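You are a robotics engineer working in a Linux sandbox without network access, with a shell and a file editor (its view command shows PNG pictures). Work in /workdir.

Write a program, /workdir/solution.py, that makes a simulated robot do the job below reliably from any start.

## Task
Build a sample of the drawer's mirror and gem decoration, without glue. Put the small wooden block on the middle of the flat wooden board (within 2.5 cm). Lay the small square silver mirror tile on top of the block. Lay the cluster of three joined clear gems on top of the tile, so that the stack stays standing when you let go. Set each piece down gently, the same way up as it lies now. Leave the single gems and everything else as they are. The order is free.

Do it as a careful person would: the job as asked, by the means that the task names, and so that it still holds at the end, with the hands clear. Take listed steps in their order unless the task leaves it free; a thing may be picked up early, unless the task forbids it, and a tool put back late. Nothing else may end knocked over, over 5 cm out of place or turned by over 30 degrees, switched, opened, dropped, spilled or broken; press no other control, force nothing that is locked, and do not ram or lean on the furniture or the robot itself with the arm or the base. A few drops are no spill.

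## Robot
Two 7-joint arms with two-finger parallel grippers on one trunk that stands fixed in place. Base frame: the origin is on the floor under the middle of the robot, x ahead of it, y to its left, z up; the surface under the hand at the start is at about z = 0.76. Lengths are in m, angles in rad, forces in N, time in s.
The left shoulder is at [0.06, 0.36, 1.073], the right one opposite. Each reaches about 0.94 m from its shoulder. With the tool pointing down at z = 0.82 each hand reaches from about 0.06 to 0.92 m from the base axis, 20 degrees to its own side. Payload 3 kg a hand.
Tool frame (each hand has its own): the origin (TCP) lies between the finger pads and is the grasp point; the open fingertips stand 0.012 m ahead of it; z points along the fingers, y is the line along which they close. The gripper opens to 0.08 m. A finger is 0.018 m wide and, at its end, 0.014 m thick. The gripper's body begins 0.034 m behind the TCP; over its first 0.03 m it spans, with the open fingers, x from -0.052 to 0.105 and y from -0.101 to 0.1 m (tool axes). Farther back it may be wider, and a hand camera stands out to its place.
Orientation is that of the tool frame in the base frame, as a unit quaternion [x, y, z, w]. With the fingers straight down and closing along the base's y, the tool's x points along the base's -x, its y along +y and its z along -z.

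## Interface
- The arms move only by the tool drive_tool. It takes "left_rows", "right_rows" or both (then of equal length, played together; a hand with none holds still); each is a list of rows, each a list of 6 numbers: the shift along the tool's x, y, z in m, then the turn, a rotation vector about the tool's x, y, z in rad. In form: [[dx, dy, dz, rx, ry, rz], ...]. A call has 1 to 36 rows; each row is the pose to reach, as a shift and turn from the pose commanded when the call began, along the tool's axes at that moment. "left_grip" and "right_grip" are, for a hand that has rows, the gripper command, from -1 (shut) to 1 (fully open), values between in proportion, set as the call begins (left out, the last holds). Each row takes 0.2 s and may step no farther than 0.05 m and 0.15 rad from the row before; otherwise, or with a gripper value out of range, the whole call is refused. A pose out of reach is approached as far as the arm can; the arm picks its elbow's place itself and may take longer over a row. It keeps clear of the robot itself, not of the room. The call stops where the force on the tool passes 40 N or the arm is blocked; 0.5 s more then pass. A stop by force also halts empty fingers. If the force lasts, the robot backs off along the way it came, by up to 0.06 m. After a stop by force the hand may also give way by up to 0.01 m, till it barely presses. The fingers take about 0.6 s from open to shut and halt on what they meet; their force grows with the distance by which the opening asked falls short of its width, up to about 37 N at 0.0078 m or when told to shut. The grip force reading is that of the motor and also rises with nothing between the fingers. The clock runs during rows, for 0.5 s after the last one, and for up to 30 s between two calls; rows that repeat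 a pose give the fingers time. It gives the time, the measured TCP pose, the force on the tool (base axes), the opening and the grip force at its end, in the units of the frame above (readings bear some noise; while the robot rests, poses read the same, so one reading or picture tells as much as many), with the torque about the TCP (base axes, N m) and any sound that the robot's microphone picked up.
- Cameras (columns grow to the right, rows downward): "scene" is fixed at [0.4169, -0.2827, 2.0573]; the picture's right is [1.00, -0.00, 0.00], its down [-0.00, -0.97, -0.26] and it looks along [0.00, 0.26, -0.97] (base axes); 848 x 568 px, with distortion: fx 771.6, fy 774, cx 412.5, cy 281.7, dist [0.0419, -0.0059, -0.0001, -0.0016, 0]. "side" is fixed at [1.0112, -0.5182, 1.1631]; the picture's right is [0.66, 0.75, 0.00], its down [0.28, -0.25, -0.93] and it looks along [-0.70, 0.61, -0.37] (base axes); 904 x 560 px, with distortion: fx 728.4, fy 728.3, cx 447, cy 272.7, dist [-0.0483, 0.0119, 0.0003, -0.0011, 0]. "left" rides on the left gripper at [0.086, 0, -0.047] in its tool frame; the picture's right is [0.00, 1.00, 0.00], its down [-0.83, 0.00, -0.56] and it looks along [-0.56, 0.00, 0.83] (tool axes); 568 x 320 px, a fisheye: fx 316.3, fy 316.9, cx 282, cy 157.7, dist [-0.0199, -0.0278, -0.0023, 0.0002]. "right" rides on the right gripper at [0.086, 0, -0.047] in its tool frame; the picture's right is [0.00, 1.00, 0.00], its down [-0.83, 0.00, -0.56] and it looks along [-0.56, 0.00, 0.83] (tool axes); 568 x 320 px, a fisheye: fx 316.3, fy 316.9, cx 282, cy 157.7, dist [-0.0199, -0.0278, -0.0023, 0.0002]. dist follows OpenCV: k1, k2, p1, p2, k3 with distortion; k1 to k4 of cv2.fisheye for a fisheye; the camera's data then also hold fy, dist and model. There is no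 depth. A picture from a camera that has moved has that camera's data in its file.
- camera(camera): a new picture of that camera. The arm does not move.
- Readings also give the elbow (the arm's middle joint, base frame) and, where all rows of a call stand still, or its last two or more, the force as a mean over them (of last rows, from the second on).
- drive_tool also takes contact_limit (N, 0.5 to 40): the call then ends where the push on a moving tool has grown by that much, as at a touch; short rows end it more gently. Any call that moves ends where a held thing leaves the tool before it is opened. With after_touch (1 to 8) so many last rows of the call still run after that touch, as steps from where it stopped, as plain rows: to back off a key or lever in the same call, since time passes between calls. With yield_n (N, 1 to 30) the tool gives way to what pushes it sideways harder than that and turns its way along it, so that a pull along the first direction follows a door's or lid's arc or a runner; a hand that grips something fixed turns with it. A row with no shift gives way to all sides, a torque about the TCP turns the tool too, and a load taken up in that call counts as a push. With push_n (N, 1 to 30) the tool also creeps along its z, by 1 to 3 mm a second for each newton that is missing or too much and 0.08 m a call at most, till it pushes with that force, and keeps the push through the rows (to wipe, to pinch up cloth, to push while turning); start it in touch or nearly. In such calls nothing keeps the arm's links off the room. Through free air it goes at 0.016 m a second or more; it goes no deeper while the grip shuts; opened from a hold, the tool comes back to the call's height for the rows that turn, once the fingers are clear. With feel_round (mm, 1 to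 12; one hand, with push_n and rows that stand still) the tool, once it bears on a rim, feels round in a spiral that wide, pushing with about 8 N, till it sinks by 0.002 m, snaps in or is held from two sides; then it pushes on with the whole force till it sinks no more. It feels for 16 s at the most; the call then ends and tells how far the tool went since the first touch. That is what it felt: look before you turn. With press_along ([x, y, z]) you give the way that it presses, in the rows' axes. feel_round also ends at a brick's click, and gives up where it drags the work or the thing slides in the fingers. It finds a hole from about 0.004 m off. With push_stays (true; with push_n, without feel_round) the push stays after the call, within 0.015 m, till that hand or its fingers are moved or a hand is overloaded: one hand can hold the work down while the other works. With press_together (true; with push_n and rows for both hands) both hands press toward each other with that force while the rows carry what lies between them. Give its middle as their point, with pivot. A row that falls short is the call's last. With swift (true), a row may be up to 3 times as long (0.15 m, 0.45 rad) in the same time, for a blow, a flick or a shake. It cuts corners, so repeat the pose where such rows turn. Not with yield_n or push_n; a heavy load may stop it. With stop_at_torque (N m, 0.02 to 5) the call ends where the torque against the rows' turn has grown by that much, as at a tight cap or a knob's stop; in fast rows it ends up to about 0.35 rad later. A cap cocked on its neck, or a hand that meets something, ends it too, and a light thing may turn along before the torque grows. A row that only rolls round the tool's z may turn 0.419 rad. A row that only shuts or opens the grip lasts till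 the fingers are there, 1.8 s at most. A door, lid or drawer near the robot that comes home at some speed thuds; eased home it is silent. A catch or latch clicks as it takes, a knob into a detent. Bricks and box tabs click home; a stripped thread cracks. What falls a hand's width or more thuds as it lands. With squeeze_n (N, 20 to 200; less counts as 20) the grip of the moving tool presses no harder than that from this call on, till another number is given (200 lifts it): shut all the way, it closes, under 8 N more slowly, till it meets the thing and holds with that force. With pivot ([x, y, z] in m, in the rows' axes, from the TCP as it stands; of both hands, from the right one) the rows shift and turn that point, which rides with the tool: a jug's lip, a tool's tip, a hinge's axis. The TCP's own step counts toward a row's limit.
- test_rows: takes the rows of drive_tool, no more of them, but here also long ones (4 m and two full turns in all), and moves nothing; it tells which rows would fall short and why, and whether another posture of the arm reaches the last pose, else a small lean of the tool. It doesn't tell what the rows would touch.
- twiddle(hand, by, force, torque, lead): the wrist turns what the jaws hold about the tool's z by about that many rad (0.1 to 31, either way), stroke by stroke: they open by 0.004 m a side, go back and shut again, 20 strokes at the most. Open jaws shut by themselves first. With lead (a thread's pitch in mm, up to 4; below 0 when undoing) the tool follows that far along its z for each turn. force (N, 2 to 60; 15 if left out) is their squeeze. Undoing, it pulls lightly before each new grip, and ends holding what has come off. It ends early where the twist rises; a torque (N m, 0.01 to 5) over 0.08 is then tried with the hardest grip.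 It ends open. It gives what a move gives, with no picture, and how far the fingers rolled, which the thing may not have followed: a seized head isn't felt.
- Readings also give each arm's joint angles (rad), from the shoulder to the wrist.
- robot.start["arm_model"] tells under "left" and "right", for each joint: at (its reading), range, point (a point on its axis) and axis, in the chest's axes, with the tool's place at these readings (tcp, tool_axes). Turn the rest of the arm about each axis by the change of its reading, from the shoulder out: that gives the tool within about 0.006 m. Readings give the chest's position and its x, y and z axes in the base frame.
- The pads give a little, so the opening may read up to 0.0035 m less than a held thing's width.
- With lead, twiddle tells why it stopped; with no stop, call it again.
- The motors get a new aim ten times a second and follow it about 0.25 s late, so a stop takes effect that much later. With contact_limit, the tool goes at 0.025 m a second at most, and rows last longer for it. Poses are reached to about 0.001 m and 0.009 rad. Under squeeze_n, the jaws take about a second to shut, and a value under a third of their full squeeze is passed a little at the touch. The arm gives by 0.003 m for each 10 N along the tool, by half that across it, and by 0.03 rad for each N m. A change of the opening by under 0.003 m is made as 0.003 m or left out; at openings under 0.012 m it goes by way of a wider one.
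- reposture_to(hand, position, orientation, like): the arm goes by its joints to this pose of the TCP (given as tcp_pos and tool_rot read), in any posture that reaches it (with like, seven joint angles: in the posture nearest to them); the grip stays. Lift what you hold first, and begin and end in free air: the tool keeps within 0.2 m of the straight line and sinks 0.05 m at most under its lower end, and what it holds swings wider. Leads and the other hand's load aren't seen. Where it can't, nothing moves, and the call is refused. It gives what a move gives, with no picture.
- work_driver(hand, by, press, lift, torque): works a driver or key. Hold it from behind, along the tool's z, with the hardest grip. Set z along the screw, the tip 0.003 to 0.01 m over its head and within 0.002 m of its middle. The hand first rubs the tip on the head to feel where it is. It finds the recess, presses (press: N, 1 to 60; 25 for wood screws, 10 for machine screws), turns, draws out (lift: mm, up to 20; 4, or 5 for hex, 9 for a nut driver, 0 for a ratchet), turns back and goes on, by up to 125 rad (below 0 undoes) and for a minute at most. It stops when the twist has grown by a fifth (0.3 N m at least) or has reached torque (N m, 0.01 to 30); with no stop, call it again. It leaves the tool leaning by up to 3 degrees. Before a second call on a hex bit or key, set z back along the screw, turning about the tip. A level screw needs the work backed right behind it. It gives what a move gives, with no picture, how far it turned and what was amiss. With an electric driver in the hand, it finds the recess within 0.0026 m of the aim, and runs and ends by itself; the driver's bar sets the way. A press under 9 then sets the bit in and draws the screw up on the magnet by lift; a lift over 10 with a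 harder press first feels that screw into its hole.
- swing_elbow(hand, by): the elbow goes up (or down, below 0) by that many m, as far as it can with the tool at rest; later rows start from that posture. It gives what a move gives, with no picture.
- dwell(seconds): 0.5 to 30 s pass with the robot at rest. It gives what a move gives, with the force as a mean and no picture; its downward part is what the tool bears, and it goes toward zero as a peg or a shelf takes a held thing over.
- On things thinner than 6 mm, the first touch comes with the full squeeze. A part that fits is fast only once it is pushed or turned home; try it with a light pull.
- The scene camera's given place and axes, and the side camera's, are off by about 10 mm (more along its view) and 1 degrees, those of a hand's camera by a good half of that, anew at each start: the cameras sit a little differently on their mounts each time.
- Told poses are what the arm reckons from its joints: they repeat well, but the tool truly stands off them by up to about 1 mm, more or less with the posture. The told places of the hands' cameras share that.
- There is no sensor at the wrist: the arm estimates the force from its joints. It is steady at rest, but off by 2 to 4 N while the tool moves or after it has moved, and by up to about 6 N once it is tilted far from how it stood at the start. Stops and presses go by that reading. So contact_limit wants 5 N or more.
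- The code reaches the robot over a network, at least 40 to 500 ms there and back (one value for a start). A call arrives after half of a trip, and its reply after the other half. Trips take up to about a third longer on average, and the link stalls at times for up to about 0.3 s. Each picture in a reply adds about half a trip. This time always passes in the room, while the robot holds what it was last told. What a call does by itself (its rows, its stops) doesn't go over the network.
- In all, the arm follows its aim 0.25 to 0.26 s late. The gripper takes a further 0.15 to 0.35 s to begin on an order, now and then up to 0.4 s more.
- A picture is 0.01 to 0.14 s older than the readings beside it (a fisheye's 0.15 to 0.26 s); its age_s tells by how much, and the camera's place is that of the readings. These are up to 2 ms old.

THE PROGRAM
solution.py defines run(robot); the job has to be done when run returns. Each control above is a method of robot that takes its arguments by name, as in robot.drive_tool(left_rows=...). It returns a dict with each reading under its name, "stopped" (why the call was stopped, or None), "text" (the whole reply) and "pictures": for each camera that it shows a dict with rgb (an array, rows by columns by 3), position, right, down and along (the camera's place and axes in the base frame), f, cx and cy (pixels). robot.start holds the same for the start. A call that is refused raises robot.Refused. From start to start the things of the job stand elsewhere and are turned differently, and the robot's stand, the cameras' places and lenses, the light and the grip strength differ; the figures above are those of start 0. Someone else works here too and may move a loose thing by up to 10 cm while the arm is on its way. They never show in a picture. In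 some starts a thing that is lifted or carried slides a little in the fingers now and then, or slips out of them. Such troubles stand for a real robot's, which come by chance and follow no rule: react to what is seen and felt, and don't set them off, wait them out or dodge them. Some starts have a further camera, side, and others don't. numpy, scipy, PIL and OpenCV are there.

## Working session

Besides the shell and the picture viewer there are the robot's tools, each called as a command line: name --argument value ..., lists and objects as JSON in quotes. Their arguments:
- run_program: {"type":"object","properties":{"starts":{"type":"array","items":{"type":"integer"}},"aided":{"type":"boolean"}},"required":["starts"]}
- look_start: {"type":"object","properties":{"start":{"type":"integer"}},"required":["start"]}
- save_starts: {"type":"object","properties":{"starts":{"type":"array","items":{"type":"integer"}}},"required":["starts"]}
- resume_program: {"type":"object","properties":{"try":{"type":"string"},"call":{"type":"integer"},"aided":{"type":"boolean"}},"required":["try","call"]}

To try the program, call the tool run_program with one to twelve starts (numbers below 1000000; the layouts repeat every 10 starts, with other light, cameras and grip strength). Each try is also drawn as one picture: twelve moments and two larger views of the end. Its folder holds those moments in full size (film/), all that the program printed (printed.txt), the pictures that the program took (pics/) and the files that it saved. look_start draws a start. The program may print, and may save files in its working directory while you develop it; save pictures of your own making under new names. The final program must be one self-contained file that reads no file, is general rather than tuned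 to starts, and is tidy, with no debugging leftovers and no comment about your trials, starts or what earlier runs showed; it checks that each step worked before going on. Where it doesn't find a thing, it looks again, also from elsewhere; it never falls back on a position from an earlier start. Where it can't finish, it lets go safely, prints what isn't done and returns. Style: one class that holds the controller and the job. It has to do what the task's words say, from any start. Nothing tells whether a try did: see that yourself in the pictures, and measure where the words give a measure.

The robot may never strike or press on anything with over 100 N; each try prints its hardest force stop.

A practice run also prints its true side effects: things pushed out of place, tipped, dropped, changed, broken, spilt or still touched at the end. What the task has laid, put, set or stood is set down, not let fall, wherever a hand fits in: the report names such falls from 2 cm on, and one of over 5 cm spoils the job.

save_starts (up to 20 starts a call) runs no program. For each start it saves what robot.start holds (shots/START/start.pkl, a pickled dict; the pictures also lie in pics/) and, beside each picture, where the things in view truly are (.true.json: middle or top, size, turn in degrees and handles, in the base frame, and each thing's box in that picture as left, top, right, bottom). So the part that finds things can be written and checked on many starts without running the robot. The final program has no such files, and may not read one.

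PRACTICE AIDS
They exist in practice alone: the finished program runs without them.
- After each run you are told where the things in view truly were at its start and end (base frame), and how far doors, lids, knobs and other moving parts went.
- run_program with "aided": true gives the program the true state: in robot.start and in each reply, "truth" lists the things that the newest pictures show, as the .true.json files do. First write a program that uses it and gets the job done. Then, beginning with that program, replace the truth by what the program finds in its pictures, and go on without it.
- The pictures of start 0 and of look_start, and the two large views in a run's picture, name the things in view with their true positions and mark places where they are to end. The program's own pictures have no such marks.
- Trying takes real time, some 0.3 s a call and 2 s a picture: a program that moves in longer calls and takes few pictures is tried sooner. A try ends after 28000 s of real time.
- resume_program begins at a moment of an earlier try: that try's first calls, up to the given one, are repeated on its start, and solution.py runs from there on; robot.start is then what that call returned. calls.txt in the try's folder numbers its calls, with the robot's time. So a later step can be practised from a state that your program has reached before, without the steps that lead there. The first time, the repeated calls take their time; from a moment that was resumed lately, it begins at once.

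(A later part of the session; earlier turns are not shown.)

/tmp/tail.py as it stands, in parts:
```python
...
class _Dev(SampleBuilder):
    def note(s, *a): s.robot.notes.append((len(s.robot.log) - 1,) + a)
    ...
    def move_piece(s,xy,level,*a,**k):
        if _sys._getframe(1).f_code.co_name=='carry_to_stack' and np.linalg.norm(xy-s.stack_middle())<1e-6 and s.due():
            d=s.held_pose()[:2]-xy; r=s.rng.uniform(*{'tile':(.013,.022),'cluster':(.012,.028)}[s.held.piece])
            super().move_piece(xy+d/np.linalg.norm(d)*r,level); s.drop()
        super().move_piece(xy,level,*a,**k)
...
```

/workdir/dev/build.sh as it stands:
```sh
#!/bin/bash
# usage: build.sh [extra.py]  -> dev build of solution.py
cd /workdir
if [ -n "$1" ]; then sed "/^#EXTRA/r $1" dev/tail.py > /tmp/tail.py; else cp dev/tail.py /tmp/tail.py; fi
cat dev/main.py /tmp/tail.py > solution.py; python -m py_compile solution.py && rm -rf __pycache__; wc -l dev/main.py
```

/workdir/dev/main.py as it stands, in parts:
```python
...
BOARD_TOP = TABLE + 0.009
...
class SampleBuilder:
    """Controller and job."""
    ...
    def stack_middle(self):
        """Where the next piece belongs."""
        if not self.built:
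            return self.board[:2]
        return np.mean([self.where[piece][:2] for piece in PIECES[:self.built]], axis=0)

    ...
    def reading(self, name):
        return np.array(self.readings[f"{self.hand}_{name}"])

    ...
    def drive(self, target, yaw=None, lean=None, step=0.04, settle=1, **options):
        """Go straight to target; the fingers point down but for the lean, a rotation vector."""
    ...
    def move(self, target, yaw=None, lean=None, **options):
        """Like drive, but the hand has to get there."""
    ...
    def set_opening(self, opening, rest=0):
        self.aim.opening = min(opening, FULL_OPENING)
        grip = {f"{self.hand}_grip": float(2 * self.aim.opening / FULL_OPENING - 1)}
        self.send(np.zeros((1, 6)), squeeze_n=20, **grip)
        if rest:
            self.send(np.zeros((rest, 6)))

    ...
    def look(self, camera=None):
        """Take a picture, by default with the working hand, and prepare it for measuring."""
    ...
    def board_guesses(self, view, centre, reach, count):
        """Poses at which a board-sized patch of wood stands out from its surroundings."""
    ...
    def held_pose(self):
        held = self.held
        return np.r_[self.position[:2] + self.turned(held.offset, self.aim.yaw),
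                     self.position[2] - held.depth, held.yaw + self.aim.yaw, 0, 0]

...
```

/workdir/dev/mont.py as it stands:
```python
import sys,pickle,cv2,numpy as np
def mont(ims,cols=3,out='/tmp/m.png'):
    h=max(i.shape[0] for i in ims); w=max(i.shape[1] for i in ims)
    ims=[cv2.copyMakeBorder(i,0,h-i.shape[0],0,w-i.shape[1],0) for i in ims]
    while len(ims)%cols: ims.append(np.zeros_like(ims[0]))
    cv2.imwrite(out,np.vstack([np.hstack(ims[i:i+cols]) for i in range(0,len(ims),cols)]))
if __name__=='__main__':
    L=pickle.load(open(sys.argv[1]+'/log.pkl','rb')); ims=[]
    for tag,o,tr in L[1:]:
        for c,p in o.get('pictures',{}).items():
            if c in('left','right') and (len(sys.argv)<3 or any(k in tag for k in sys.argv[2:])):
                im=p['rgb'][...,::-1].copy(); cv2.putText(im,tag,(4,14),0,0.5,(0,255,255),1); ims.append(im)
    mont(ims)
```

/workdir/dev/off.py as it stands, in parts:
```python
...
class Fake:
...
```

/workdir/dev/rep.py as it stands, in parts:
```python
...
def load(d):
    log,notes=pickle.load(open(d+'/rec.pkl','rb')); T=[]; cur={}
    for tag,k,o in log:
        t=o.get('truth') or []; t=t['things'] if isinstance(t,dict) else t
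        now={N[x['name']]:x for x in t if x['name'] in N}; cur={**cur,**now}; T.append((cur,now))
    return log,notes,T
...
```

```bash
cd /workdir/dev; for s in 57 58 59 65; do echo == $s; python ev.py ../runs/024_start$s | grep -v "^[0-9]* find [bct]0.[5-9][0-9](-\?[0-2] -\?[0-2] [01]) .*) $" | cut -c1-170; done
```

```text
== 57
33 pick b-0.45(far)  |bl 529 421 772 y-5
49 pick b0.78(1 0 0) 
57 lay/move_piece/move   |bl 594 43 791 y-28
59 lay/set_opening   |bl 570 70 771 y68 t90
92 stand_up   |bl 511 -97 781 y69
107 find[5] b0.76(1 1 0) b0.70(0 0 0) b0.67(0 0 0) b0.76(1 1 0) 
136 pick b0.64(2 -1 0) 
143 carry b0.00(2 -1 0)  |bl 577 -64 790 y90
146 set_down   |bl 577 -64 781 y90
149 see_on_stack b0.64(1 -1 0) b0.71(1 0 0) 
184 pick t0.76(2 -1 0) 
193 carry b0.73(2 -2 0)  |ti 620 -73 770 y-68 t180
203 take_stock[7] t0.31(-14 -12 24) t0.43(far) t0.36(-14 -5 24) b0.77(2 -2 0) b0.61(1 -1 0) 
224 see_on_stack t0.66(-17 -4 24) t0.35(-14 -12 24) t0.36(far) t0.38(-14 -4 24) 
245 pick t0.70(2 -0 0) 
254 turn_over   |ti 515 -99 770 y0
288 pick t0.88(1 1 0) 
296 carry b0.64(1 0 0) t0.00(0 -0 0)  |ti 576 -64 800 y0
305 set_down   |ti 576 -64 794 y0
309 see_on_stack t0.83(2 1 0) t0.72(1 1 0) 
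325 pick c0.62(1 -0 0) 
334 carry t0.57(-0 0 0)  |cl 628 -37 772 y-75 t180
344 take_stock[7] c0.39(far) c0.17(far) c0.27(far) t0.86(2 0 0) t0.65(1 1 0) 
365 see_on_stack c0.44(far) c0.38(far) c0.16(far) c0.27(far) 
386 pick c0.84(0 -0 0) 
395 turn_over   |cl 516 -94 772 y150
428 pick c0.69(2 -2 0)  |cl 518 -98 772 y141
437 carry t0.79(2 -2 0) c0.00(-1 0 0)  |cl 582 -64 804 y111
446 set_down   |cl 582 -65 798 y112
450 see_on_stack c0.61(1 -2 0) c0.64(1 -0 0) 
== 58
32 pick b0.86(1 0 0) 
40 lay/move_piece/move   |bl 413 -48 790 y-161
42 lay/set_opening   |bl 410 -40 776 y-168 t33
50 find b0.39(-2 -12 2) b0.29(-2 -11 2) b0.67(3 0 1) b0.64(3 -0 1) b0.59(4 -0 1) 
59 pick b0.53(3 -3 1)  |bl 407 -39 772 y-163
67 set_aside   |bl 415 -90 781 y-163
83 gauge   |bl 449 -155 781 y-163
134 pick t0.66(1 -0 0) 
143 carry b0.74(2 -0 0)  |ti 493 -141 770 y134 t180
153 take_stock[7] t0.32(-13 -13 24) t-0.23(far) t0.17(-14 -13 24) b0.73(2 -1 0) b0.79(1 0 0) 
174 see_on_stack t0.39(-12 -13 24) t0.31(-13 -13 24) t-0.24(far) t0.17(-14 -13 24) 
195 pick t0.58(3 -0 0) 
204 turn_over   |ti 423 -92 770 y180
238 pick t0.72(0 0 0) 
246 carry b0.52(-0 0 0) t0.00(1 1 -0)  |ti 448 -155 801 y180
254 set_down   |ti 448 -155 794 y180
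259 see_on_stack t0.72(1 0 0) t0.84(-0 1 0) 
275 pick c0.57(-0 1 0) 
284 carry t0.78(0 0 0)  |cl 514 -109 763 y-61 t180
294 take_stock[7] c0.27(far) c0.30(far) c0.35(far) t0.71(1 0 0) t0.83(-0 1 0) 
315 see_on_stack c0.30(far) c0.22(far) c0.28(far) c0.34(far) 
336 pick c0.52(-1 0 0) 
345 turn_over   |cl 422 -87 772 y-150
378 pick c0.77(2 -0 0) 
387 carry t0.75(2 0 0) c0.00(4 -0 -0)  |cl 444 -153 805 y-122
395 set_down   |cl 444 -153 798 y-121
399 see_on_stack c0.69(2 0 0) c0.74(1 0 0) 
== 59
32 pick b0.86(1 1 0) 
40 lay/move_piece/move   |bl 547 48 790 y-120
42 lay/set_opening   |bl 532 65 771 y-139 t90
67 stand_up   |bl 516 -7 781 y-141
110 pick b0.75(1 1 0) 
118 carry b0.00(0 0 -0)  |bl 571 -59 791 y-180
121 set_down   |bl 570 -57 781 y179
124 see_on_stack b0.68(2 1 0) b0.79(1 1 0) 
159 pick t0.58(-2 -1 0) 
168 carry b0.67(0 -1 0)  |ti 609 -64 770 y-69 t180
178 take_stock[7] t0.71(-14 -10 24) t0.87(-12 9 24) t0.70(-12 -1 24) b0.84(-0 -1 0) b0.61(-1 -1 0) 
199 see_on_stack t0.58(-19 1 24) t0.79(-14 -11 24) t0.87(-12 9 24) t0.63(-12 -1 24) 
220 pick t0.60(-2 -2 0)  |ti 610 -64 770 y-62 t180
229 turn_over   |ti 514 -10 770 y0
263 pick t0.90(1 1 0) 
271 carry b0.74(1 1 0) t0.00(2 0 0)  |ti 570 -57 801 y0
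280 set_down   |ti 571 -57 794 y0
285 see_on_stack t0.88(1 1 0) t0.80(1 2 0) 
301 pick c0.65(1 1 0) 
310 carry t0.66(3 1 0)  |ti 568 -58 794 y4 |cl 629 -40 767 y6 t149
320 take_stock[7] c0.20(far) c0.13(far) c0.23(far) t0.93(2 1 0) t0.80(1 2 0) 
341 see_on_stack c0.38(far) c0.27(far) c0.19(far) c0.21(far) 
352 find[12] c0.41(-2 1 4) c0.46(far) c0.53(-1 1 4) c0.43(-2 1 4) c0.60(-2 1 4) 
378 pick c0.46(3 -0 3) 
387 set_aside   |cl 623 -106 772 y10 t180
403 pick c0.71(0 1 0) 
412 turn_over   |cl 520 -10 772 y89
434 find[9] c0.74(-2 -1 0) c0.76(-2 -0 0) c0.67(-1 -0 0) c0.74(-2 -1 0) 
455 pick c0.69(-1 -0 0) 
464 carry t0.77(-1 -1 0) c0.00(-1 0 0)  |cl 574 -60 805 y59
473 set_down   |cl 574 -60 798 y59
477 see_on_stack c0.68(-1 -1 0) c0.67(-0 -1 0) 
== 65
32 pick b0.64(1 -1 0) 
40 lay/move_piece/move   |bl 460 27 790 y-148
42 lay/set_opening   |bl 452 17 771 y-173 t90
59 gauge   |bl 451 15 771 y52 t90
67 stand_up   |bl 495 8 781 y-170
94 gauge   |bl 497 -57 781 y-169
131 pick b0.73(1 1 0) 
139 carry b0.00(1 -0 -1)  |bl 526 -58 791 y180
142 set_down   |bl 526 -59 781 y180
145 see_on_stack b0.65(1 1 0) b0.74(0 1 0) 
170 find t0.73(3 -1 0) t0.73(2 -1 0) t0.72(3 -1 0) t0.71(3 -1 0) 
180 pick t0.60(2 1 0) 
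189 carry b0.72(3 0 0)  |ti 566 -66 770 y179 t180
199 take_stock[7] t0.57(-10 -9 24) t0.67(-15 7 24) t0.40(-10 -0 24) b0.85(3 -1 0) b0.60(2 1 0) 
220 see_on_stack t0.53(-15 -1 24) t0.65(-10 -9 24) t0.66(-15 7 24) t0.40(-10 -1 24) 
241 pick t0.54(2 -1 0)  |ti 562 -66 770 y169 t180
249 turn_over   |ti 498 7 770 y90
284 pick t0.85(1 0 0) 
292 carry b0.70(1 1 0) t0.00(2 1 0)  |ti 526 -59 802 y90
300 set_down   |ti 526 -58 794 y90
305 see_on_stack t0.78(2 0 0) t0.83(1 1 0) 
321 pick c0.66(0 -0 0) 
330 carry t0.66(2 -0 0)  |cl 615 -47 763 y77 t180
340 take_stock[7] c0.27(far) c0.23(far) c0.31(far) t0.81(1 -0 0) t0.81(1 1 0) 
361 see_on_stack c0.31(far) c0.26(far) c0.25(far) c0.31(far) 
382 pick c0.74(0 1 0) 
391 turn_over   |cl 498 8 772 y29
424 pick c0.71(2 -0 0) 
433 carry t0.81(3 -1 0) c0.00(2 0 0)  |cl 526 -61 805 y-1
441 set_down   |cl 526 -60 798 y-1
445 see_on_stack c0.62(2 -1 0) c0.70(1 -0 0) 
```

```bash
cd /workdir; cat > dev/x_lean.py <<'E'
    def carry_to_stack(s):
        s.n=getattr(s,'n',Counter()); p=s.held.piece; s.n[p]+=1
        if s.n[p]==1:
            r,th={'tile':(.012,.8),'cluster':(.019,.8)}[p]; m=s.stack_middle()
            s.move_piece(s.held_pose()[:2],.83); s.move_piece(m+[.06,0],.83,0.)
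            c=np.r_[m+[.0125+r*np.cos(th)-s.held.offset[0]*np.cos(th),-s.held.offset[1]],BOARD_TOP+r*np.sin(th)+.003]+.012*np.array([np.sin(th),0,np.cos(th)])
            s.move(c+[.02,0,.03],lean=np.array([0,th,0])); s.drive(c+[.004,0,0],step=.003); s.drive(c,step=.001,contact_limit=6)
            s.set_opening(s.reading('width')+0.012,rest=2); s.note('DROP',p); s.drive(s.position+[.03,0,.04],step=.01)
            s.move(s.position,lean=np.zeros(3)); s.where[p]=np.r_[m+[.02,0],.805,0,0,0]; s.last_held[p]=m+[.02,0]; s.held=None
            raise RuntimeError('leaned')
        super().carry_to_stack()
E
dev/build.sh dev/x_lean.py
```

```text
1189 dev/main.py
```

run_program --starts '[60,61,62]' --aided true

```text
start 60: the program ran to its end; ended at 433 s after 268 calls; force stops 0; side effects: none; picture: runs/025_start60/film.png
truly, at the start (base frame, m): wooden block middle [0.64, 0.292, 0.772], turned 9.0 degrees; trial board middle [0.522, 0.038, 0.764], turned -137.0 degrees; mirror tile middle [0.518, -0.268, 0.761], turned 168.0 degrees; gem cluster middle [0.452, 0.213, 0.763], turned 113.0 degrees; clear gem middle [0.728, 0.263, 0.767], turned -137.0 degrees; clear gem middle [0.736, 0.288, 0.767], turned 155.0 degrees; clear gem middle [0.749, 0.247, 0.767], turned -8.0 degrees; white dish middle [0.755, 0.275, 0.773], turned -90.0 degrees; clear gem middle [0.757, 0.271, 0.767], turned -133.0 degrees; clear gem middle [0.764, 0.293, 0.767], turned -67.0 degrees; black gem middle [0.732, 0.405, 0.767], turned 67.0 degrees; clear gem middle [0.785, 0.277, 0.767], turned -128.0 degrees; orange gem middle [0.73, 0.442, 0.767], turned 91.0 degrees; orange gem middle [0.759, 0.409, 0.767], turned -83.0 degrees; blue dish middle [0.755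, 0.425, 0.773], turned -90.0 degrees; black gem middle [0.752, 0.431, 0.767], turned -136.0 degrees
truly, at the end (base frame, m): wooden block middle [0.521, 0.038, 0.781], turned 0.0 degrees; trial board middle [0.522, 0.038, 0.764], turned -137.0 degrees; mirror tile middle [0.518, 0.039, 0.794], turned 179.0 degrees; gem cluster middle [0.521, 0.042, 0.798], turned 123.0 degrees
truly, parts that move: glue gun trigger slides from 0 (shut) to 14 (open) mm: -0 at the start, -0 to -0 on the way, -0 at the end; glue gun switch slides from 0 (shut) to 10 (open) mm: 0 at the start, 0 to 0 on the way, 0 at the end
Trying again: the block is no longer where it was.
Trying again: the right hand was stopped on its way.
Trying again: leaned.
Done: block, tile and cluster stand stacked on the middle of the board.
calls 269 pics 71 cpu 29

start 61: the program ran to its end; ended at 389 s after 253 calls; force stops 0; side effects: none; picture: runs/025_start61/film.png
truly, at the start (base frame, m): wooden block middle [0.539, 0.427, 0.772], turned 133.0 degrees; trial board middle [0.605, 0.137, 0.764], turned -6.0 degrees; mirror tile middle [0.493, -0.065, 0.761], turned -163.0 degrees; gem cluster middle [0.608, 0.257, 0.763], turned -7.0 degrees; clear gem middle [0.728, 0.313, 0.767], turned -137.0 degrees; clear gem middle [0.736, 0.338, 0.767], turned 155.0 degrees; black gem middle [0.732, 0.455, 0.767], turned 67.0 degrees; orange gem middle [0.73, 0.492, 0.767], turned 91.0 degrees; white dish middle [0.755, 0.325, 0.773], turned -90.0 degrees; clear gem middle [0.749, 0.297, 0.767], turned -8.0 degrees; clear gem middle [0.757, 0.321, 0.767], turned -133.0 degrees; clear gem middle [0.764, 0.343, 0.767], turned -67.0 degrees; black gem middle [0.752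, 0.481, 0.767], turned -136.0 degrees; blue dish middle [0.755, 0.475, 0.773], turned -90.0 degrees; orange gem middle [0.759, 0.459, 0.767], turned -83.0 degrees; trimmed drawer middle [1.007, 0.0, 0.841], turned -90.0 degrees
truly, at the end (base frame, m): wooden block middle [0.602, 0.136, 0.781], turned 180.0 degrees; trial board middle [0.604, 0.135, 0.764], turned -7.0 degrees; mirror tile middle [0.601, 0.135, 0.794], turned 180.0 degrees; gem cluster middle [0.603, 0.132, 0.798], turned -1.0 degrees
truly, parts that move: glue gun switch slides from 0 (shut) to 10 (open) mm: 0 at the start, 0 to 0 on the way, 0 at the end
Trying again: the tile slipped out of the fingers.
Trying again: the tile slipped out of the fingers.
Trying again: leaned.
Done: block, tile and cluster stand stacked on the middle of the board.
calls 254 pics 67 cpu 27

start 62: the program ran to its end; ended at 523 s after 310 calls; force stops 0; side effects: none; picture: runs/025_start62/film.png
truly, at the start (base frame, m): wooden block middle [0.584, 0.368, 0.772], turned -97.0 degrees; trial board middle [0.673, 0.028, 0.764], turned 162.0 degrees; mirror tile middle [0.657, -0.335, 0.761], turned 90.0 degrees; gem cluster middle [0.748, 0.151, 0.763], turned 76.0 degrees
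truly, at the end (base frame, m): wooden block middle [0.671, 0.028, 0.781], turned -90.0 degrees; trial board middle [0.673, 0.029, 0.764], turned 162.0 degrees; mirror tile middle [0.671, 0.03, 0.794], turned -180.0 degrees; gem cluster middle [0.675, 0.03, 0.798], turned 60.0 degrees
truly, parts that move: glue gun switch slides from 0 (shut) to 10 (open) mm: 0 at the start, 0 to 0 on the way, 0 at the end; glue gun trigger slides from 0 (shut) to 14 (open) mm: -0 at the start, -0 to -0 on the way, -0 at the end
Looking for the board: the right hand does not reach [0.64 0.1  0.97].
Trying again: the tile slipped out of the fingers.
Trying again: the tile slipped out of the fingers.
Trying again: the left hand does not reach [0.73 0.03 0.84].
Looking for the board: the left hand does not reach [0.73 0.04 0.97].
Looking for the cluster: the left hand does not reach [ 0.72 -0.    0.97].
Looking for the cluster: the left hand does not reach [0.72 0.01 0.97].
Looking for the cluster: the left hand does not reach [0.76 0.07 0.97].
Looking for the cluster: the left hand does not reach [ 0.72 -0.01  0.97].
Done: block, tile and cluster stand stacked on the middle of the board.
calls 311 pics 86 cpu 38
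```

```bash
cd /workdir/dev; for s in 60 61 62; do echo == $s; python ev.py ../runs/025_start$s 90 400| cut -c1-150; done; python - <<'E'
import sys; sys.path.insert(0,'/workdir/dev')
from rep import *
log,notes,T=load('../runs/025_start62')
for i,(tag,k,o) in enumerate(log):
    if 85<i<112 and 'time_s' in o:
        h='left' if 'left_rows' in k else 'right'
        print(i,tag[-40:],h[0],o[h+'_tcp_pos'],np.round(o[h+'_joint angles'],2),o['stopped'] and o['stopped'][:80])
E
```

```text
== 60
93 find t0.81(-2 0 0) t0.86(-1 0 0) t0.84(-1 1 0) t0.87(-2 1 0) 
103 pick t0.54(-2 -0 0) 
114 lay/move_piece/move   |ti 581 39 829 y-180
116 lay/move STOP  |ti 575 39 770 y-180
119 take_stock b0.78(-0 1 0) b0.51(-2 1 0) 
130 find t0.86(-3 1 0) t0.77(-3 1 0) t0.80(-3 0 0) t0.84(-3 0 0) 
140 pick t0.61(-2 0 0) 
150 carry b0.71(-2 -0 0) t0.00(-1 -0 -0)  |ti 519 39 802 y180
156 set_down   |ti 519 39 794 y180
161 see_on_stack t0.79(-1 0 0) t0.93(-2 1 0) 
167 find c0.68(0 1 0) c0.66(0 1 0) c0.62(-1 1 0) c0.67(0 1 0) 
178 pick c0.67(1 1 0) 
189 lay/move_piece/move   |cl 577 41 833 y118
191 lay/move   |cl 565 41 818 y111 t46
192 lay   |cl 546 40 788 y111 t46
194 lay/set_opening   |cl 557 37 772 y135
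200 take_stock[7] c0.46(-15 -6 26) c0.42(-12 14 26) c0.50(-10 4 26) t0.72(2 0 0) t0.87(1 1 0) 
221 see_on_stack c0.49(far) c0.47(-14 -6 26) c0.41(-14 14 26) c0.49(-9 4 26) 
232 find c0.66(-1 0 0) c0.68(0 0 0) c0.70(0 -0 0) c0.67(1 1 0) 
242 pick c0.67(2 2 0) 
251 carry t0.85(1 1 0) c0.00(3 -0 -0)  |cl 521 42 805 y123
257 set_down   |cl 521 42 798 y123
261 see_on_stack c0.72(1 0 0) c0.76(0 1 0) 
== 61
96 pick t0.75(1 1 0) 
105 carry STOP  |ti 652 96 770 y180
110 take_stock b0.71(1 1 0) b0.63(0 1 0) 
120 find t0.88(2 1 0) t0.92(0 1 0) t0.89(0 -0 0) t0.83(1 -0 0) 
130 pick t0.79(2 -0 0) 
138 carry b0.64(-0 -0 0) t0.00(0 0 0)  |ti 601 136 800 y180
145 set_down   |ti 602 137 794 y180
149 see_on_stack t0.77(1 0 0) t0.93(0 1 0) 
155 find c0.78(-1 1 0) c0.79(0 -0 0) c0.73(-0 1 0) c0.74(-0 0 0) 
165 pick c0.65(-0 1 0) 
174 lay/move_piece/move   |cl 662 135 833 y1
176 lay/move   |cl 651 134 817 y1 t46
177 lay   |cl 631 134 787 y1 t46
179 lay/set_opening   |cl 633 133 772 y-17
185 take_stock[7] c0.52(-11 -9 26) c0.54(-12 8 26) c0.55(-8 -1 26) t0.78(1 0 0) t0.87(1 1 0) 
206 see_on_stack c0.50(far) c0.51(-11 -9 26) c0.55(-10 9 26) c0.55(-8 -0 26) 
217 find c0.65(-0 0 0) c0.66(0 1 0) c0.65(0 -0 0) c0.63(1 0 0) 
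227 pick c0.62(0 0 0) 
236 carry t0.87(2 0 0) c0.00(-1 0 -1)  |cl 603 132 806 y0 t3
242 set_down   |cl 603 132 798 y-1
246 see_on_stack c0.68(1 1 0) c0.72(1 1 0) 
== 62
90 set_down   |bl 672 27 781 y-90
93 see_on_stack b0.75(1 0 0) b0.71(1 1 0) 
98 find t0.86(2 1 0) t0.84(1 0 0) t0.82(1 1 0) t0.83(0 1 0) 
109 pick t0.62(1 1 0) 
117 lay/move_piece/move STOP  |ti 668 -280 761 y126
119 take_stock b0.71(1 1 0) b0.55(1 1 0) 
129 find t0.84(1 1 0) t0.84(1 1 0) t0.82(2 1 0) t0.82(-0 1 0) 
139 pick t0.73(0 2 0) 
148 carry STOP  |ti 713 -78 761 y95
152 take_stock b0.72(1 1 0) b0.56(0 1 0) 
162 find t0.87(2 1 0) t0.88(2 1 0) t0.85(2 1 0) t0.86(1 1 0) 
172 pick t0.61(1 1 0) 
181 carry b0.59(1 2 0) t0.00(1 -0 0)  |ti 672 29 801 y-180
189 set_down   |ti 672 29 794 y180
194 see_on_stack t0.78(1 0 0) t0.91(1 0 0) 
200 find c0.60(1 0 0) c0.65(0 0 0) c0.60(2 1 0) c0.61(2 0 0) 
211 pick c0.67(3 1 0) 
220 lay/move_piece/move   |cl 733 36 833 y62
223 let_go   |cl 731 38 772 y64
231 take_stock t0.75(2 -1 0) t0.87(0 -0 0) 
243 find[15] c0.75(1 0 0) c0.44(-0 -5 0) c0.76(1 2 0) c0.71(0 1 0) c0.72(0 2 0) 
284 pick c0.66(0 2 0)  |cl 731 41 772 y65
293 carry t0.90(1 1 0) c0.00(1 -0 1)  |cl 674 30 805 y61
299 set_down   |cl 675 30 798 y60
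303 see_on_stack c0.63(1 0 0) c0.69(1 0 0) 
86 lay/carry_block/move_piece/move l [0.6613, 0.0738, 0.8017] [ 2.78 -1.1  -2.14  1.66 -1.08  1.03  1.01] None
88 lay/carry_block/move_piece/move l [0.6741, 0.0282, 0.802] [ 2.86 -1.24 -2.05  1.49 -1.17  1.15  1.03] None
90 lay/set_down/feel_down l [0.6739, 0.0273, 0.7923] [ 2.87 -1.26 -2.07  1.48 -1.18  1.14  1.03] stopped in row 25 (left hand): the force on the tool changed by as much as was a
91 lay/set_down/withdraw/set_opening l [0.674, 0.028, 0.7924] [ 2.86 -1.25 -2.07  1.49 -1.18  1.13  1.05] None
92 lay/set_down/withdraw l [0.6738, 0.0279, 0.8268] [ 2.84 -1.21 -2.02  1.51 -1.14  1.17  1.03] None
94 lay/see_on_stack/confirm/travel/move l [0.6741, 0.0274, 0.8697] [ 2.82 -1.16 -1.98  1.51 -1.1   1.23  1.02] None
95 lay/see_on_stack/confirm/travel/move l [0.6738, 0.0273, 0.8691] [ 2.86 -1.09 -2.06  1.52 -1.01  1.17  1.9 ] None
96 _on_stack/confirm/open_fully/set_opening l [0.6739, 0.0274, 0.8691] [ 2.85 -1.09 -2.06  1.52 -1.01  1.17  1.9 ] None
98 find/search/choose_hand/park/travel/move l [0.6741, 0.0278, 0.9698] [ 2.82 -0.97 -1.95  1.48 -0.92  1.31  1.85] None
99 find/search/choose_hand/park/travel/move l [0.2978, 0.5484, 1.0498] [ 0.54 -1.44 -0.94  2.72 -0.94  1.69  0.2 ] None
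100 lay/find/search/travel/move r [0.6253, -0.327, 0.9693] [-1.8  -1.09  1.57  2.03  1.13  1.37 -0.64] None
102 find/search/close_in/confirm/travel/move r [0.6492, -0.2899, 0.9705] [-1.82 -1.1   1.6   1.93  1.13  1.38 -0.55] None
104 find/search/close_in/confirm/travel/move r [0.6486, -0.3793, 0.9701] [-1.95 -1.09  1.6   1.95  1.13  1.37 -0.71] None
106 find/search/close_in/confirm/travel/move r [0.6581, -0.3338, 0.9702] [-1.91 -1.09  1.62  1.91  1.12  1.38 -0.62] None
107 find/search/close_in/confirm/travel/move r [0.6583, -0.3339, 0.9001] [-1.94 -1.15  1.73  1.94  1.22  1.28 -0.64] None
109 lay/pick/travel/move r [0.6579, -0.3338, 0.7998] [-2.01 -1.26  1.91  1.92  1.37  1.16 -0.7 ] None
111 lay/pick/set_opening r [0.6579, -0.3337, 0.7999] [-2.01 -1.26  1.91  1.92  1.37  1.16 -0.7 ] None
```

```bash
cd /workdir/dev; python - <<'E'
import sys,glob; sys.path.insert(0,'/workdir/dev')
from rep import *
np.set_printoptions(precision=2,suppress=True,linewidth=200)
log,notes,T=load('../runs/025_start62')
am=log[0][2]['arm_model']
for h in ('left','right'):
    m=am[h]; print(h, {k:(v if k!='joints' else None) for k,v in m.items()} if isinstance(m,dict) else None)
    for j in (m['joints'] if 'joints' in m else []): print(j)
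last=None
for i,(tag,k,o) in enumerate(log):
    if (i<90 or 219<i<262) and 'time_s' in o:
        h='left' if 'left_rows' in k else 'right'
        if 'set_opening' in tag: continue
        print(i,tag[-28:],h[0],np.array(o[h+'_tcp_pos']),np.array(o[h+'_joint angles']),np.array(o[h+'_elbow']))
E
```

```text
left {'at': [0.04608, -0.28222, 0.06859, 2.42234, 0.02286, 1.00112, 0.10001], 'range': [[-2.86234, 2.86234], [-1.72788, 1.72788], [-2.86234, 2.86234], [0.10472, 3.03687], [-2.86234, 2.86234], [-0.57596, 3.12414], [-3.64774, 2.07694]], 'point': [[0.06, 0.36, 0.0], [0.06, 0.36, 0.0], [-0.0279, 0.3641, 0.3035], [0.0508, 0.3548, 0.3264], [0.4166, 0.3163, 0.1887], [0.4166, 0.3163, 0.1887], [0.5041, 0.3075, 0.0817]], 'axis': [[0.0, 0.0, -1.0], [0.046, 0.9989, 0.0], [0.2782, -0.0128, -0.9604], [0.1118, 0.9936, 0.0191], [-0.8378, 0.0839, 0.5395], [0.0995, 0.995, -0.0001], [0.0002, 0.0001, 1.0]], 'slides': [False, False, False, False, False, False, False], 'tcp': [0.5041, 0.3075, -0.0183], 'tool_axes': [[-1.0, -0.0004, 0.0002], [-0.0004, 1.0, -0.0001], [-0.0002, -0.0001, -1.0]]}
right {'at': [0.32079, 0.04992, 0.08238, 2.29947, -0.00681, 0.79238, 0.40736], 'range': [[-2.86234, 2.86234], [-1.72788, 1.72788], [-2.86234, 2.86234], [0.10472, 3.03687], [-2.86234, 2.86234], [-0.57596, 3.12414], [-3.64774, 2.07694]], 'point': [[0.06, -0.36, 0.0], [0.06, -0.36, 0.0], [0.0749, -0.355, 0.3156], [0.1507, -0.3227, 0.3115], [0.4552, -0.1919, 0.1006], [0.4552, -0.1919, 0.1006], [0.536, -0.1571, -0.0064]], 'axis': [[0.0, 0.0, 1.0], [-0.3154, 0.949, 0.0], [0.0473, 0.0157, 0.9988], [-0.3923, 0.9198, 0.0041], [0.6538, 0.282, -0.7021], [-0.3968, 0.9179, -0.0008], [0.0003, -0.0007, -1.0]], 'slides': [False, False, False, False, False, False, False], 'tcp': [0.536, -0.1571, -0.1064], 'tool_axes':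 [[-1.0, -0.0006, -0.0003], [-0.0006, 1.0, -0.0007], [0.0003, -0.0007, -1.0]]}
0 start r [ 0.54 -0.16  0.97] [ 0.32  0.05  0.08  2.3  -0.01  0.79  0.41] [ 0.15 -0.32  1.39]
1 park/travel/move r [ 0.3  -0.55  1.05] [-0.2  -0.85 -0.45  2.8  -0.36  1.17 -0.36] [-0.13 -0.36  1.34]
2 survey/park/travel/move l [0.3  0.55 1.05] [-0.31 -0.82 -0.35  2.81 -0.28  1.14 -0.43] [-0.12  0.33  1.35]
4 find_board/travel/move l [0.29 0.2  0.97] [ 1.19 -0.87 -0.67  2.98 -0.6   1.    1.06] [0.03 0.56 1.33]
6 find_board/travel/move l [0.47 0.26 0.97] [ 1.37 -0.47 -1.13  2.56 -0.56  0.88  0.66] [0.11 0.48 1.37]
8 choose_hand/park/travel/move l [0.3  0.55 1.05] [ 0.41 -1.28 -0.9   2.74 -0.85  1.54  0.1 ] [-0.18  0.53  1.21]
9 find_board/travel/move r [ 0.29 -0.21  0.97] [ 1.21 -0.95 -0.75  2.99 -0.68  1.07  1.09] [ 0.03 -0.59  1.31]
11 find_board/travel/move r [ 0.43 -0.13  0.97] [ 1.65 -0.39 -1.11  2.54 -0.48  0.84  0.91] [ 0.14 -0.44  1.38]
13 find_board/travel/move r [ 0.43 -0.4   0.97] [ 0.98 -0.82 -1.13  2.7  -0.85  1.06  0.53] [ 0.01 -0.57  1.31]
15 find_board/travel/move r [ 0.59 -0.13  0.97] [ 2.43 -0.53 -1.93  2.04 -0.6   0.99  0.81] [ 0.25 -0.42  1.33]
17 _board/calibrate/travel/move r [0.62 0.04 0.97] [ 2.86 -1.27 -1.63  1.48 -1.26  1.54  1.19] [ 0.37 -0.36  1.16]
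18 _board/calibrate/travel/move r [0.63 0.04 0.97] [ 2.86 -1.28 -1.61  1.48 -1.28  1.56  1.19] [ 0.37 -0.37  1.16]
19 find_board/travel/move r [ 0.59 -0.4   0.97] [ 1.71 -1.36 -1.42  2.14 -1.31  1.57  0.72] [ 0.18 -0.65  1.15]
21 find_board/travel/move r [ 0.29 -0.13  0.97] [ 1.94 -1.27 -1.17  2.78 -1.09  1.42  1.61] [ 0.24 -0.6   1.2 ]
23 find_board/travel/move r [ 0.29 -0.4   0.97] [-1.11 -1.62  1.06  3.03  1.07  1.68 -1.02] [-0.02 -0.04  1.1 ]
25 find_board/travel/move r [ 0.73 -0.13  0.97] [-1.96 -1.3   1.61  1.4   1.29  1.58 -0.21] [ 0.25 -0.11  1.15]
27 _board/calibrate/travel/move r [0.64 0.1  0.97] [-1.73 -1.32  1.64  1.21  1.31  1.59  0.21] [ 0.19 -0.07  1.15]
28 _board/calibrate/travel/move r [0.64 0.1  0.95] [-1.73 -1.33  1.67  1.23  1.32  1.57  0.19] [ 0.19 -0.07  1.14]
30 _board/calibrate/travel/move r [0.64 0.1  0.97] [-1.73 -1.31  1.65  1.22  1.3   1.59  0.2 ] [ 0.19 -0.07  1.15]
31 _board/calibrate/travel/move r [ 0.63 -0.05  0.97] [-1.61 -1.3   1.55  1.67  1.3   1.55 -0.14] [ 0.16 -0.06  1.16]
32 _board/calibrate/travel/move r [ 0.64 -0.05  0.95] [-1.62 -1.31  1.59  1.68  1.31  1.53 -0.14] [ 0.16 -0.06  1.15]
34 _board/calibrate/travel/move r [ 0.64 -0.05  0.97] [-1.61 -1.29  1.56  1.68  1.29  1.54 -0.15] [ 0.16 -0.06  1.16]
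35 _board/calibrate/travel/move r [0.66 0.05 0.97] [-1.75 -1.35  1.58  1.32  1.35  1.61  1.08] [ 0.2  -0.07  1.14]
36 _board/calibrate/travel/move r [0.66 0.04 0.93] [-1.74 -1.4   1.61  1.35  1.4   1.57  1.06] [ 0.19 -0.07  1.12]
38 _board/calibrate/travel/move r [0.66 0.02 0.93] [-1.74 -1.32  1.68  1.42  1.3   1.51 -0.99] [ 0.19 -0.07  1.14]
40 _board/calibrate/travel/move r [0.67 0.02 0.93] [-1.76 -1.36  1.65  1.36  1.35  1.54  0.03] [ 0.2  -0.07  1.13]
41 _board/calibrate/travel/move r [0.67 0.02 0.86] [-1.76 -1.45  1.72  1.39  1.42  1.44  0.01] [ 0.2  -0.07  1.1 ]
43 choose_hand/park/travel/move r [0.67 0.02 0.97] [-1.77 -1.33  1.6   1.33  1.33  1.6   0.04] [ 0.2  -0.08  1.15]
44 choose_hand/park/travel/move r [ 0.3  -0.55  1.05] [-1.63 -1.14  0.83  2.75  0.74  1.42 -1.34] [ 0.14 -0.1   1.26]
45 earch/find_board/travel/move l [0.64 0.03 0.97] [ 1.23  0.66 -0.89  1.66  0.56  1.1   0.18] [0.2  0.16 1.29]
47 _board/calibrate/travel/move l [0.64 0.11 0.97] [ 1.25  0.56 -0.96  1.84  0.53  1.03  0.08] [0.19 0.19 1.32]
48 _board/calibrate/travel/move l [0.64 0.11 0.95] [ 1.23  0.59 -0.93  1.85  0.56  0.99  0.07] [0.2  0.18 1.31]
50 _board/calibrate/travel/move l [0.64 0.11 0.97] [ 1.24  0.56 -0.95  1.83  0.52  1.03  0.08] [0.19 0.19 1.32]
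51 _board/calibrate/travel/move l [ 0.64 -0.05  0.97] [ 1.23  0.76 -0.83  1.47  0.59  1.17  0.31] [0.2  0.14 1.26]
52 _board/calibrate/travel/move l [ 0.64 -0.05  0.95] [ 1.22  0.78 -0.81  1.48  0.6   1.13  0.31] [0.21 0.13 1.26]
54 _board/calibrate/travel/move l [ 0.64 -0.05  0.97] [ 1.22  0.76 -0.81  1.46  0.57  1.17  0.31] [0.21 0.14 1.26]
55 _board/calibrate/travel/move l [0.66 0.04 0.97] [ 1.07  0.61 -0.72  1.63  0.44  1.07 -0.77] [0.22 0.18 1.3 ]
56 _board/calibrate/travel/move l [0.66 0.04 0.93] [ 1.05  0.66 -0.68  1.66  0.47  1.   -0.79] [0.23 0.17 1.28]
58 _board/calibrate/travel/move l [0.66 0.01 0.93] [ 1.26  0.86 -0.97  1.56  0.76  1.13  1.12] [0.21 0.12 1.24]
60 _board/calibrate/travel/move l [0.67 0.02 0.93] [ 1.14  0.8  -0.82  1.53  0.63  1.1   0.16] [0.23 0.14 1.25]
61 _board/calibrate/travel/move l [0.67 0.02 0.86] [ 1.09  0.89 -0.74  1.55  0.68  0.99  0.14] [0.24 0.14 1.23]
63 lay/find/search/travel/move l [0.67 0.02 0.97] [ 1.15  0.74 -0.84  1.51  0.58  1.16  0.2 ] [0.22 0.15 1.27]
64 lay/find/search/travel/move l [0.81 0.48 0.97] [ 0.3   0.97 -0.82  1.09  0.67  1.33 -0.43] [0.36 0.33 1.2 ]
66 lay/find/search/travel/move l [0.54 0.37 0.97] [ 1.8   0.22 -1.82  2.42  0.3   0.8  -0.25] [0.13 0.3  1.39]
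68 close_in/confirm/travel/move l [0.57 0.41 0.97] [ 1.77 -0.15 -1.86  2.29 -0.2   0.81  0.04] [0.15 0.41 1.38]
70 close_in/confirm/travel/move l [0.57 0.32 0.97] [ 1.93 -0.16 -1.84  2.29 -0.21  0.82  0.23] [0.16 0.4  1.38]
72 close_in/confirm/travel/move l [0.58 0.37 0.97] [ 1.89 -0.21 -1.89  2.27 -0.27  0.83  0.17] [0.16 0.42 1.38]
73 close_in/confirm/travel/move l [0.59 0.37 0.9 ] [ 2.1  -0.38 -2.13  2.28 -0.51  0.71  0.34] [0.2  0.46 1.35]
75 lay/pick/travel/move l [0.58 0.37 0.9 ] [ 2.07 -0.4  -2.09  2.29 -0.53  0.72  0.23] [0.2  0.47 1.35]
76 lay/pick/travel/move l [0.58 0.37 0.8 ] [ 2.29 -0.61 -2.37  2.24 -0.81  0.6   0.41] [0.25 0.49 1.3 ]
79 lay/pick/move l [0.59 0.37 0.8 ] [ 2.28 -0.61 -2.36  2.24 -0.81  0.59  0.4 ] [0.25 0.5  1.3 ]
80 lay/pick/move l [0.59 0.37 0.78] [ 2.32 -0.66 -2.41  2.22 -0.85  0.57  0.43] [0.27 0.5  1.29]
83 /carry_block/move_piece/move l [0.59 0.37 0.8 ] [ 2.3  -0.61 -2.38  2.24 -0.8   0.59  0.41] [0.26 0.49 1.3 ]
84 /carry_block/move_piece/move l [0.65 0.12 0.8 ] [ 2.69 -1.01 -2.18  1.79 -1.03  0.94  0.97] [0.35 0.43 1.2 ]
86 /carry_block/move_piece/move l [0.66 0.07 0.8 ] [ 2.77 -1.1  -2.14  1.66 -1.07  1.03  1.01] [0.37 0.4  1.17]
88 /carry_block/move_piece/move l [0.67 0.03 0.8 ] [ 2.86 -1.24 -2.05  1.49 -1.17  1.15  1.03] [0.38 0.38 1.14]
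220 lay/move_piece/move l [0.75 0.16 0.84] [ 2.72 -1.15 -2.11  1.42 -1.02  1.15  1.03] [0.37 0.42 1.17]
221 lay/move_piece/move l [0.73 0.04 0.84] [ 2.86 -1.61 -1.58  1.22 -1.6   1.54  0.96] [0.39 0.37 1.06]
222 lay/move_piece/move l [0.73 0.04 0.84] [ 2.86 -1.62 -1.56  1.22 -1.62  1.56  0.95] [0.39 0.37 1.06]
223 let_go/feel_down l [0.73 0.04 0.82] [ 2.85 -1.65 -1.59  1.21 -1.64  1.53  0.94] [0.38 0.37 1.05]
224 let_go/feel_down l [0.73 0.04 0.81] [ 2.86 -1.72 -1.52  1.21 -1.73  1.56  0.93] [0.38 0.37 1.03]
225 let_go/feel_down l [0.73 0.04 0.79] [ 2.85 -1.72 -1.57  1.21 -1.71  1.51  0.93] [0.38 0.37 1.03]
226 let_go/feel_down l [0.73 0.04 0.79] [ 2.85 -1.72 -1.57  1.21 -1.71  1.51  0.93] [0.38 0.37 1.03]
227 let_go/feel_down l [0.73 0.04 0.78] [ 2.85 -1.72 -1.58  1.21 -1.71  1.5   0.93] [0.38 0.37 1.02]
228 let_go/feel_down l [0.73 0.04 0.78] [ 2.85 -1.72 -1.58  1.21 -1.71  1.5   0.93] [0.38 0.37 1.02]
230 let_go/withdraw l [0.73 0.04 0.82] [ 2.86 -1.58 -1.68  1.22 -1.55  1.47  0.93] [0.39 0.37 1.06]
231 stock/find_board/travel/move l [0.73 0.04 0.95] [ 2.86 -1.37 -1.62  1.2  -1.36  1.6   0.91] [0.38 0.37 1.13]
232 stock/find_board/travel/move l [0.73 0.04 0.96] [ 2.86 -1.36 -1.62  1.19 -1.36  1.61  0.91] [0.38 0.37 1.14]
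233 stock/find_board/travel/move l [0.73 0.05 0.97] [ 2.85 -1.35 -1.61  1.2  -1.35  1.61  0.91] [0.38 0.37 1.14]
234 stock/find_board/travel/move l [0.64 0.03 0.97] [ 2.68 -1.33 -1.54  1.58 -1.33  1.6   1.14] [0.37 0.42 1.15]
237 on_stack/confirm/travel/move l [0.67 0.03 0.97] [ 2.75 -1.36 -1.55  1.45 -1.36  1.62  1.07] [0.38 0.4  1.14]
238 on_stack/confirm/travel/move l [0.67 0.03 0.85] [ 2.74 -1.48 -1.68  1.5  -1.47  1.47  1.09] [0.38 0.41 1.09]
240 on_stack/confirm/travel/move l [0.67 0.03 0.89] [ 2.74 -1.43 -1.64  1.5  -1.43  1.51  1.08] [0.38 0.41 1.11]
241 on_stack/confirm/travel/move l [0.67 0.03 0.89] [ 2.74 -1.4  -1.67  1.5  -1.4   1.48  1.99] [0.38 0.41 1.12]
243 lay/find/search/travel/move l [0.67 0.03 0.97] [ 2.75 -1.33 -1.57  1.46 -1.33  1.6   1.96] [0.38 0.4  1.15]
244 lay/find/search/travel/move l [0.7  0.04 0.97] [ 2.79 -1.37 -1.55  1.35 -1.37  1.63  1.  ] [0.38 0.39 1.14]
246 close_in/confirm/travel/move l [0.72 0.09 0.97] [ 2.71 -1.36 -1.56  1.36 -1.36  1.63  0.93] [0.38 0.42 1.14]
248 close_in/confirm/travel/move l [0.72 0.03 0.97] [ 2.85 -1.38 -1.55  1.24 -1.4   1.64  0.96] [0.38 0.37 1.13]
249 close_in/confirm/travel/move l [0.72 0.03 0.97] [ 2.85 -1.38 -1.56  1.23 -1.4   1.64  0.96] [0.38 0.37 1.13]
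250 lay/find/search/travel/move l [0.72 0.03 0.97] [ 2.85 -1.38 -1.56  1.23 -1.39  1.64  1.09] [0.38 0.37 1.13]
251 lay/find/search/travel/move l [0.72 0.03 0.97] [ 2.85 -1.37 -1.57  1.23 -1.39  1.64  1.15] [0.38 0.37 1.14]
252 lay/find/search/travel/move l [0.72 0.07 0.97] [ 2.76 -1.41 -1.51  1.31 -1.44  1.67 -0.26] [0.38 0.4  1.13]
254 close_in/confirm/travel/move l [0.75 0.07 0.97] [ 2.85 -1.38 -1.58  1.13 -1.39  1.65 -0.35] [0.38 0.37 1.13]
255 close_in/confirm/travel/move l [0.75 0.07 0.97] [ 2.85 -1.38 -1.58  1.14 -1.39  1.65 -0.35] [0.38 0.37 1.13]
256 find/survey/park/travel/move l [0.3  0.55 1.05] [ 0.56 -1.45 -0.95  2.71 -0.95  1.71  0.21] [-0.16  0.58  1.16]
258 lay/find/search/travel/move l [0.69 0.05 0.97] [ 2.81 -0.95 -1.99  1.46 -0.89  1.3   0.9 ] [0.35 0.38 1.23]
260 close_in/confirm/travel/move l [0.72 0.08 0.97] [ 2.78 -0.97 -2.    1.41 -0.89  1.32  0.82] [0.35 0.39 1.22]
```

```bash
cd /workdir/dev; python - <<'E'
import sys,glob; sys.path.insert(0,'/workdir/dev')
from rep import *
np.set_printoptions(precision=2,suppress=True,linewidth=200)
for d in sorted(glob.glob('/workdir/runs/013*')+glob.glob('/workdir/runs/02[4-5]*')):
    try: log,notes,T=load(d)
    except Exception: continue
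    s=d.split('/')[-1]
    for h in('left','right'):
        J=np.array([o[h+'_joint angles'] for t,k,o in log if h+'_rows' in k and 'turn_over' not in t]); E=np.array([o[h+'_elbow'] for t,k,o in log if h+'_rows' in k and 'turn_over' not in t])
        s+=f' | {h[0]} j1 {J[:,0].min():.1f}..{J[:,0].max():.1f} j2 {J[:,1].min():.1f}..{J[:,1].max():.1f} j3 {J[:,2].min():.1f}..{J[:,2].max():.1f} ez {E[:,2].min():.2f}'
    print(s)
log,notes,T=load('../runs/025_start62')
import cv2
cv2.imwrite('/tmp/m.png',log[3][2]['pictures']['scene']['rgb'][...,::-1])
E
```

```text
024_start57 | l j1 -0.3..1.0 j2 -1.0..1.2 j3 -0.7..0.6 ez 1.11 | r j1 -0.4..0.7 j2 -0.8..0.7 j3 -0.4..0.4 ez 1.27
024_start58 | l j1 -1.4..0.7 j2 -1.6..0.6 j3 -0.4..2.0 ez 1.10 | r j1 -1.6..0.2 j2 -0.8..0.5 j3 -0.3..2.2 ez 1.26
024_start59 | l j1 -0.3..1.1 j2 -1.0..1.0 j3 -0.7..0.5 ez 1.18 | r j1 -0.5..0.4 j2 -0.8..0.8 j3 -0.4..0.7 ez 1.24
024_start65 | l j1 -0.3..1.1 j2 -0.9..0.9 j3 -0.5..0.6 ez 1.22 | r j1 -0.5..0.6 j2 -0.8..0.7 j3 -0.4..0.5 ez 1.26
025_start60 | l j1 -0.3..0.9 j2 -1.1..1.0 j3 -0.8..0.5 ez 1.17 | r j1 -0.5..0.5 j2 -0.9..1.1 j3 -0.5..0.5 ez 1.14
025_start61 | l j1 -0.4..0.9 j2 -1.1..1.4 j3 -0.8..0.4 ez 1.06 | r j1 -0.2..-0.2 j2 -0.9..-0.9 j3 -0.5..-0.5 ez 1.33
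025_start62 | l j1 -0.3..2.9 j2 -1.7..1.0 j3 -2.4..-0.3 ez 1.02 | r j1 -2.1..2.9 j2 -1.6..-0.4 j3 -1.9..2.0 ez 1.07
```

View /tmp/m.png

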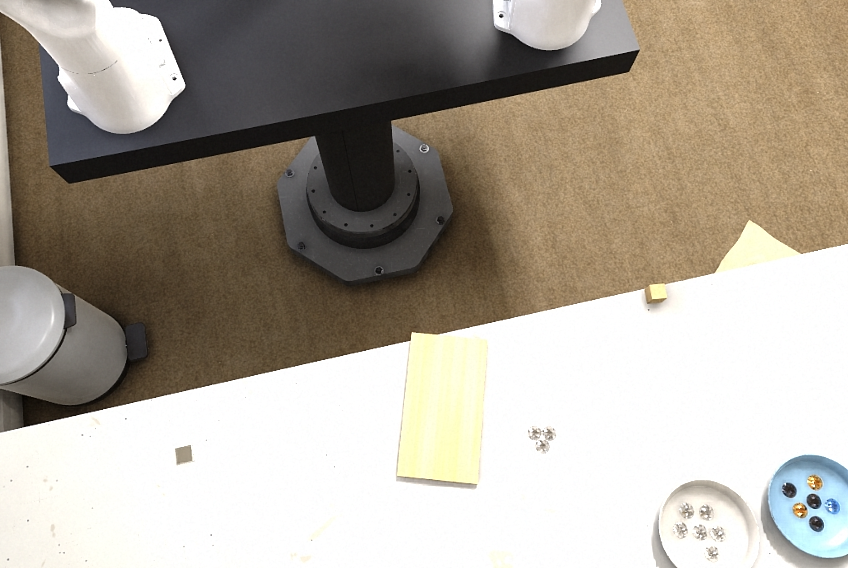

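```bash
cd /workdir/dev; ls ../shots | wc -l; ls ../shots | tr '\n' ' '; cat > t30.py <<'E'
import sys,glob,json,time; sys.path.insert(0,'/workdir/dev')
from off import *
def scenes():
    for d in sorted(glob.glob('/workdir/runs/0*')):
        try: log,notes,T=load(d)
        except Exception: continue
        i=[i for i,(t,k,o) in enumerate(log) if k.get('camera')=='scene']
        if not i: continue
        i=i[0]
        tb=[T[j][0]['board']['centre'][:2] for j in range(len(log)) if 'board' in T[j][0]]
        cal=[n[5][:2] for n in notes if n[1]=='cal' and n[3]]
        if not tb and not cal: continue
        yield d.split('/')[-1],log[0][2],log[i][2],np.array((tb or cal)[0])
if __name__=='__main__':
    S=list(scenes()); pickle.dump([(n,None,o,t) for n,s,o,t in S],open('/tmp/scenes.pkl','wb')); print(len(S))
    for n,s,o,t in S:
        r=Fake(); r.start=s; r.reply=o; b=M.SampleBuilder(r); v=b.look('scene')
        G=b.board_guesses(v,M.WORK_CENTRE,M.WORK_REACH,3); print(n,[int(np.linalg.norm(g[:2]-t)<0.05) for g in G],end='; ')
E
python t30.py
```

```text
40
0 1 10 11 12 13 14 15 16 17 18 19 2 20 21 22 23 24 25 26 27 28 29 3 30 31 32 33 34 35 36 37 38 39 4 5 6 7 8 9 48
007_start2 [1, 0, 0]; 008_start2 [1, 0, 0]; 008_start4 [1, 0, 0]; 009_start10 [1, 0, 0]; 009_start11 [1, 0, 0]; 009_start12 [0, 0, 0]; 009_start13 [1, 0, 0]; 009_start14 [1, 0, 0]; 009_start15 [1, 0, 0]; 009_start16 [1, 0, 0]; 009_start17 [1, 0, 0]; 009_start18 [1, 0, 0]; 009_start19 [1, 0, 0]; 010_start20 [1, 0, 0]; 010_start23 [1, 0, 0]; 010_start26 [1, 0, 0]; 010_start28 [1, 0, 0]; 010_start29 [1, 0, 0]; 011_start0 [1, 0, 0]; 011_start1 [1, 0, 0]; 011_start3 [1, 0, 0]; 011_start5 [1, 0, 0]; 011_start7 [1, 0, 0]; 011_start8 [1, 0, 0]; 012_start2 [1, 0, 0]; 012_start4 [1, 0, 0]; 012_start6 [1, 0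, 0]; 012_start9 [1, 0, 0]; 014_start105 [1, 0, 0]; 019_start40 [1, 0, 0]; 019_start41 [1, 0, 0]; 019_start43 [1, 0, 0]; 019_start45 [1, 0, 0]; 019_start47 [1, 0, 0]; 019_start48 [1, 0, 0]; 021_start50 [1, 0, 0]; 021_start52 [1, 0, 0]; 022_start53 [1, 0, 0]; 022_start54 [1, 0, 0]; 022_start55 [1, 0, 0]; 022_start56 [1, 0, 0]; 024_start57 [1, 0, 0]; 024_start58 [1, 0, 0]; 024_start59 [1, 0, 0]; 024_start65 [1, 0, 0]; 025_start60 [1, 0, 0]; 025_start61 [1, 0, 0]; 025_start62 [0, 0, 0]; 
```

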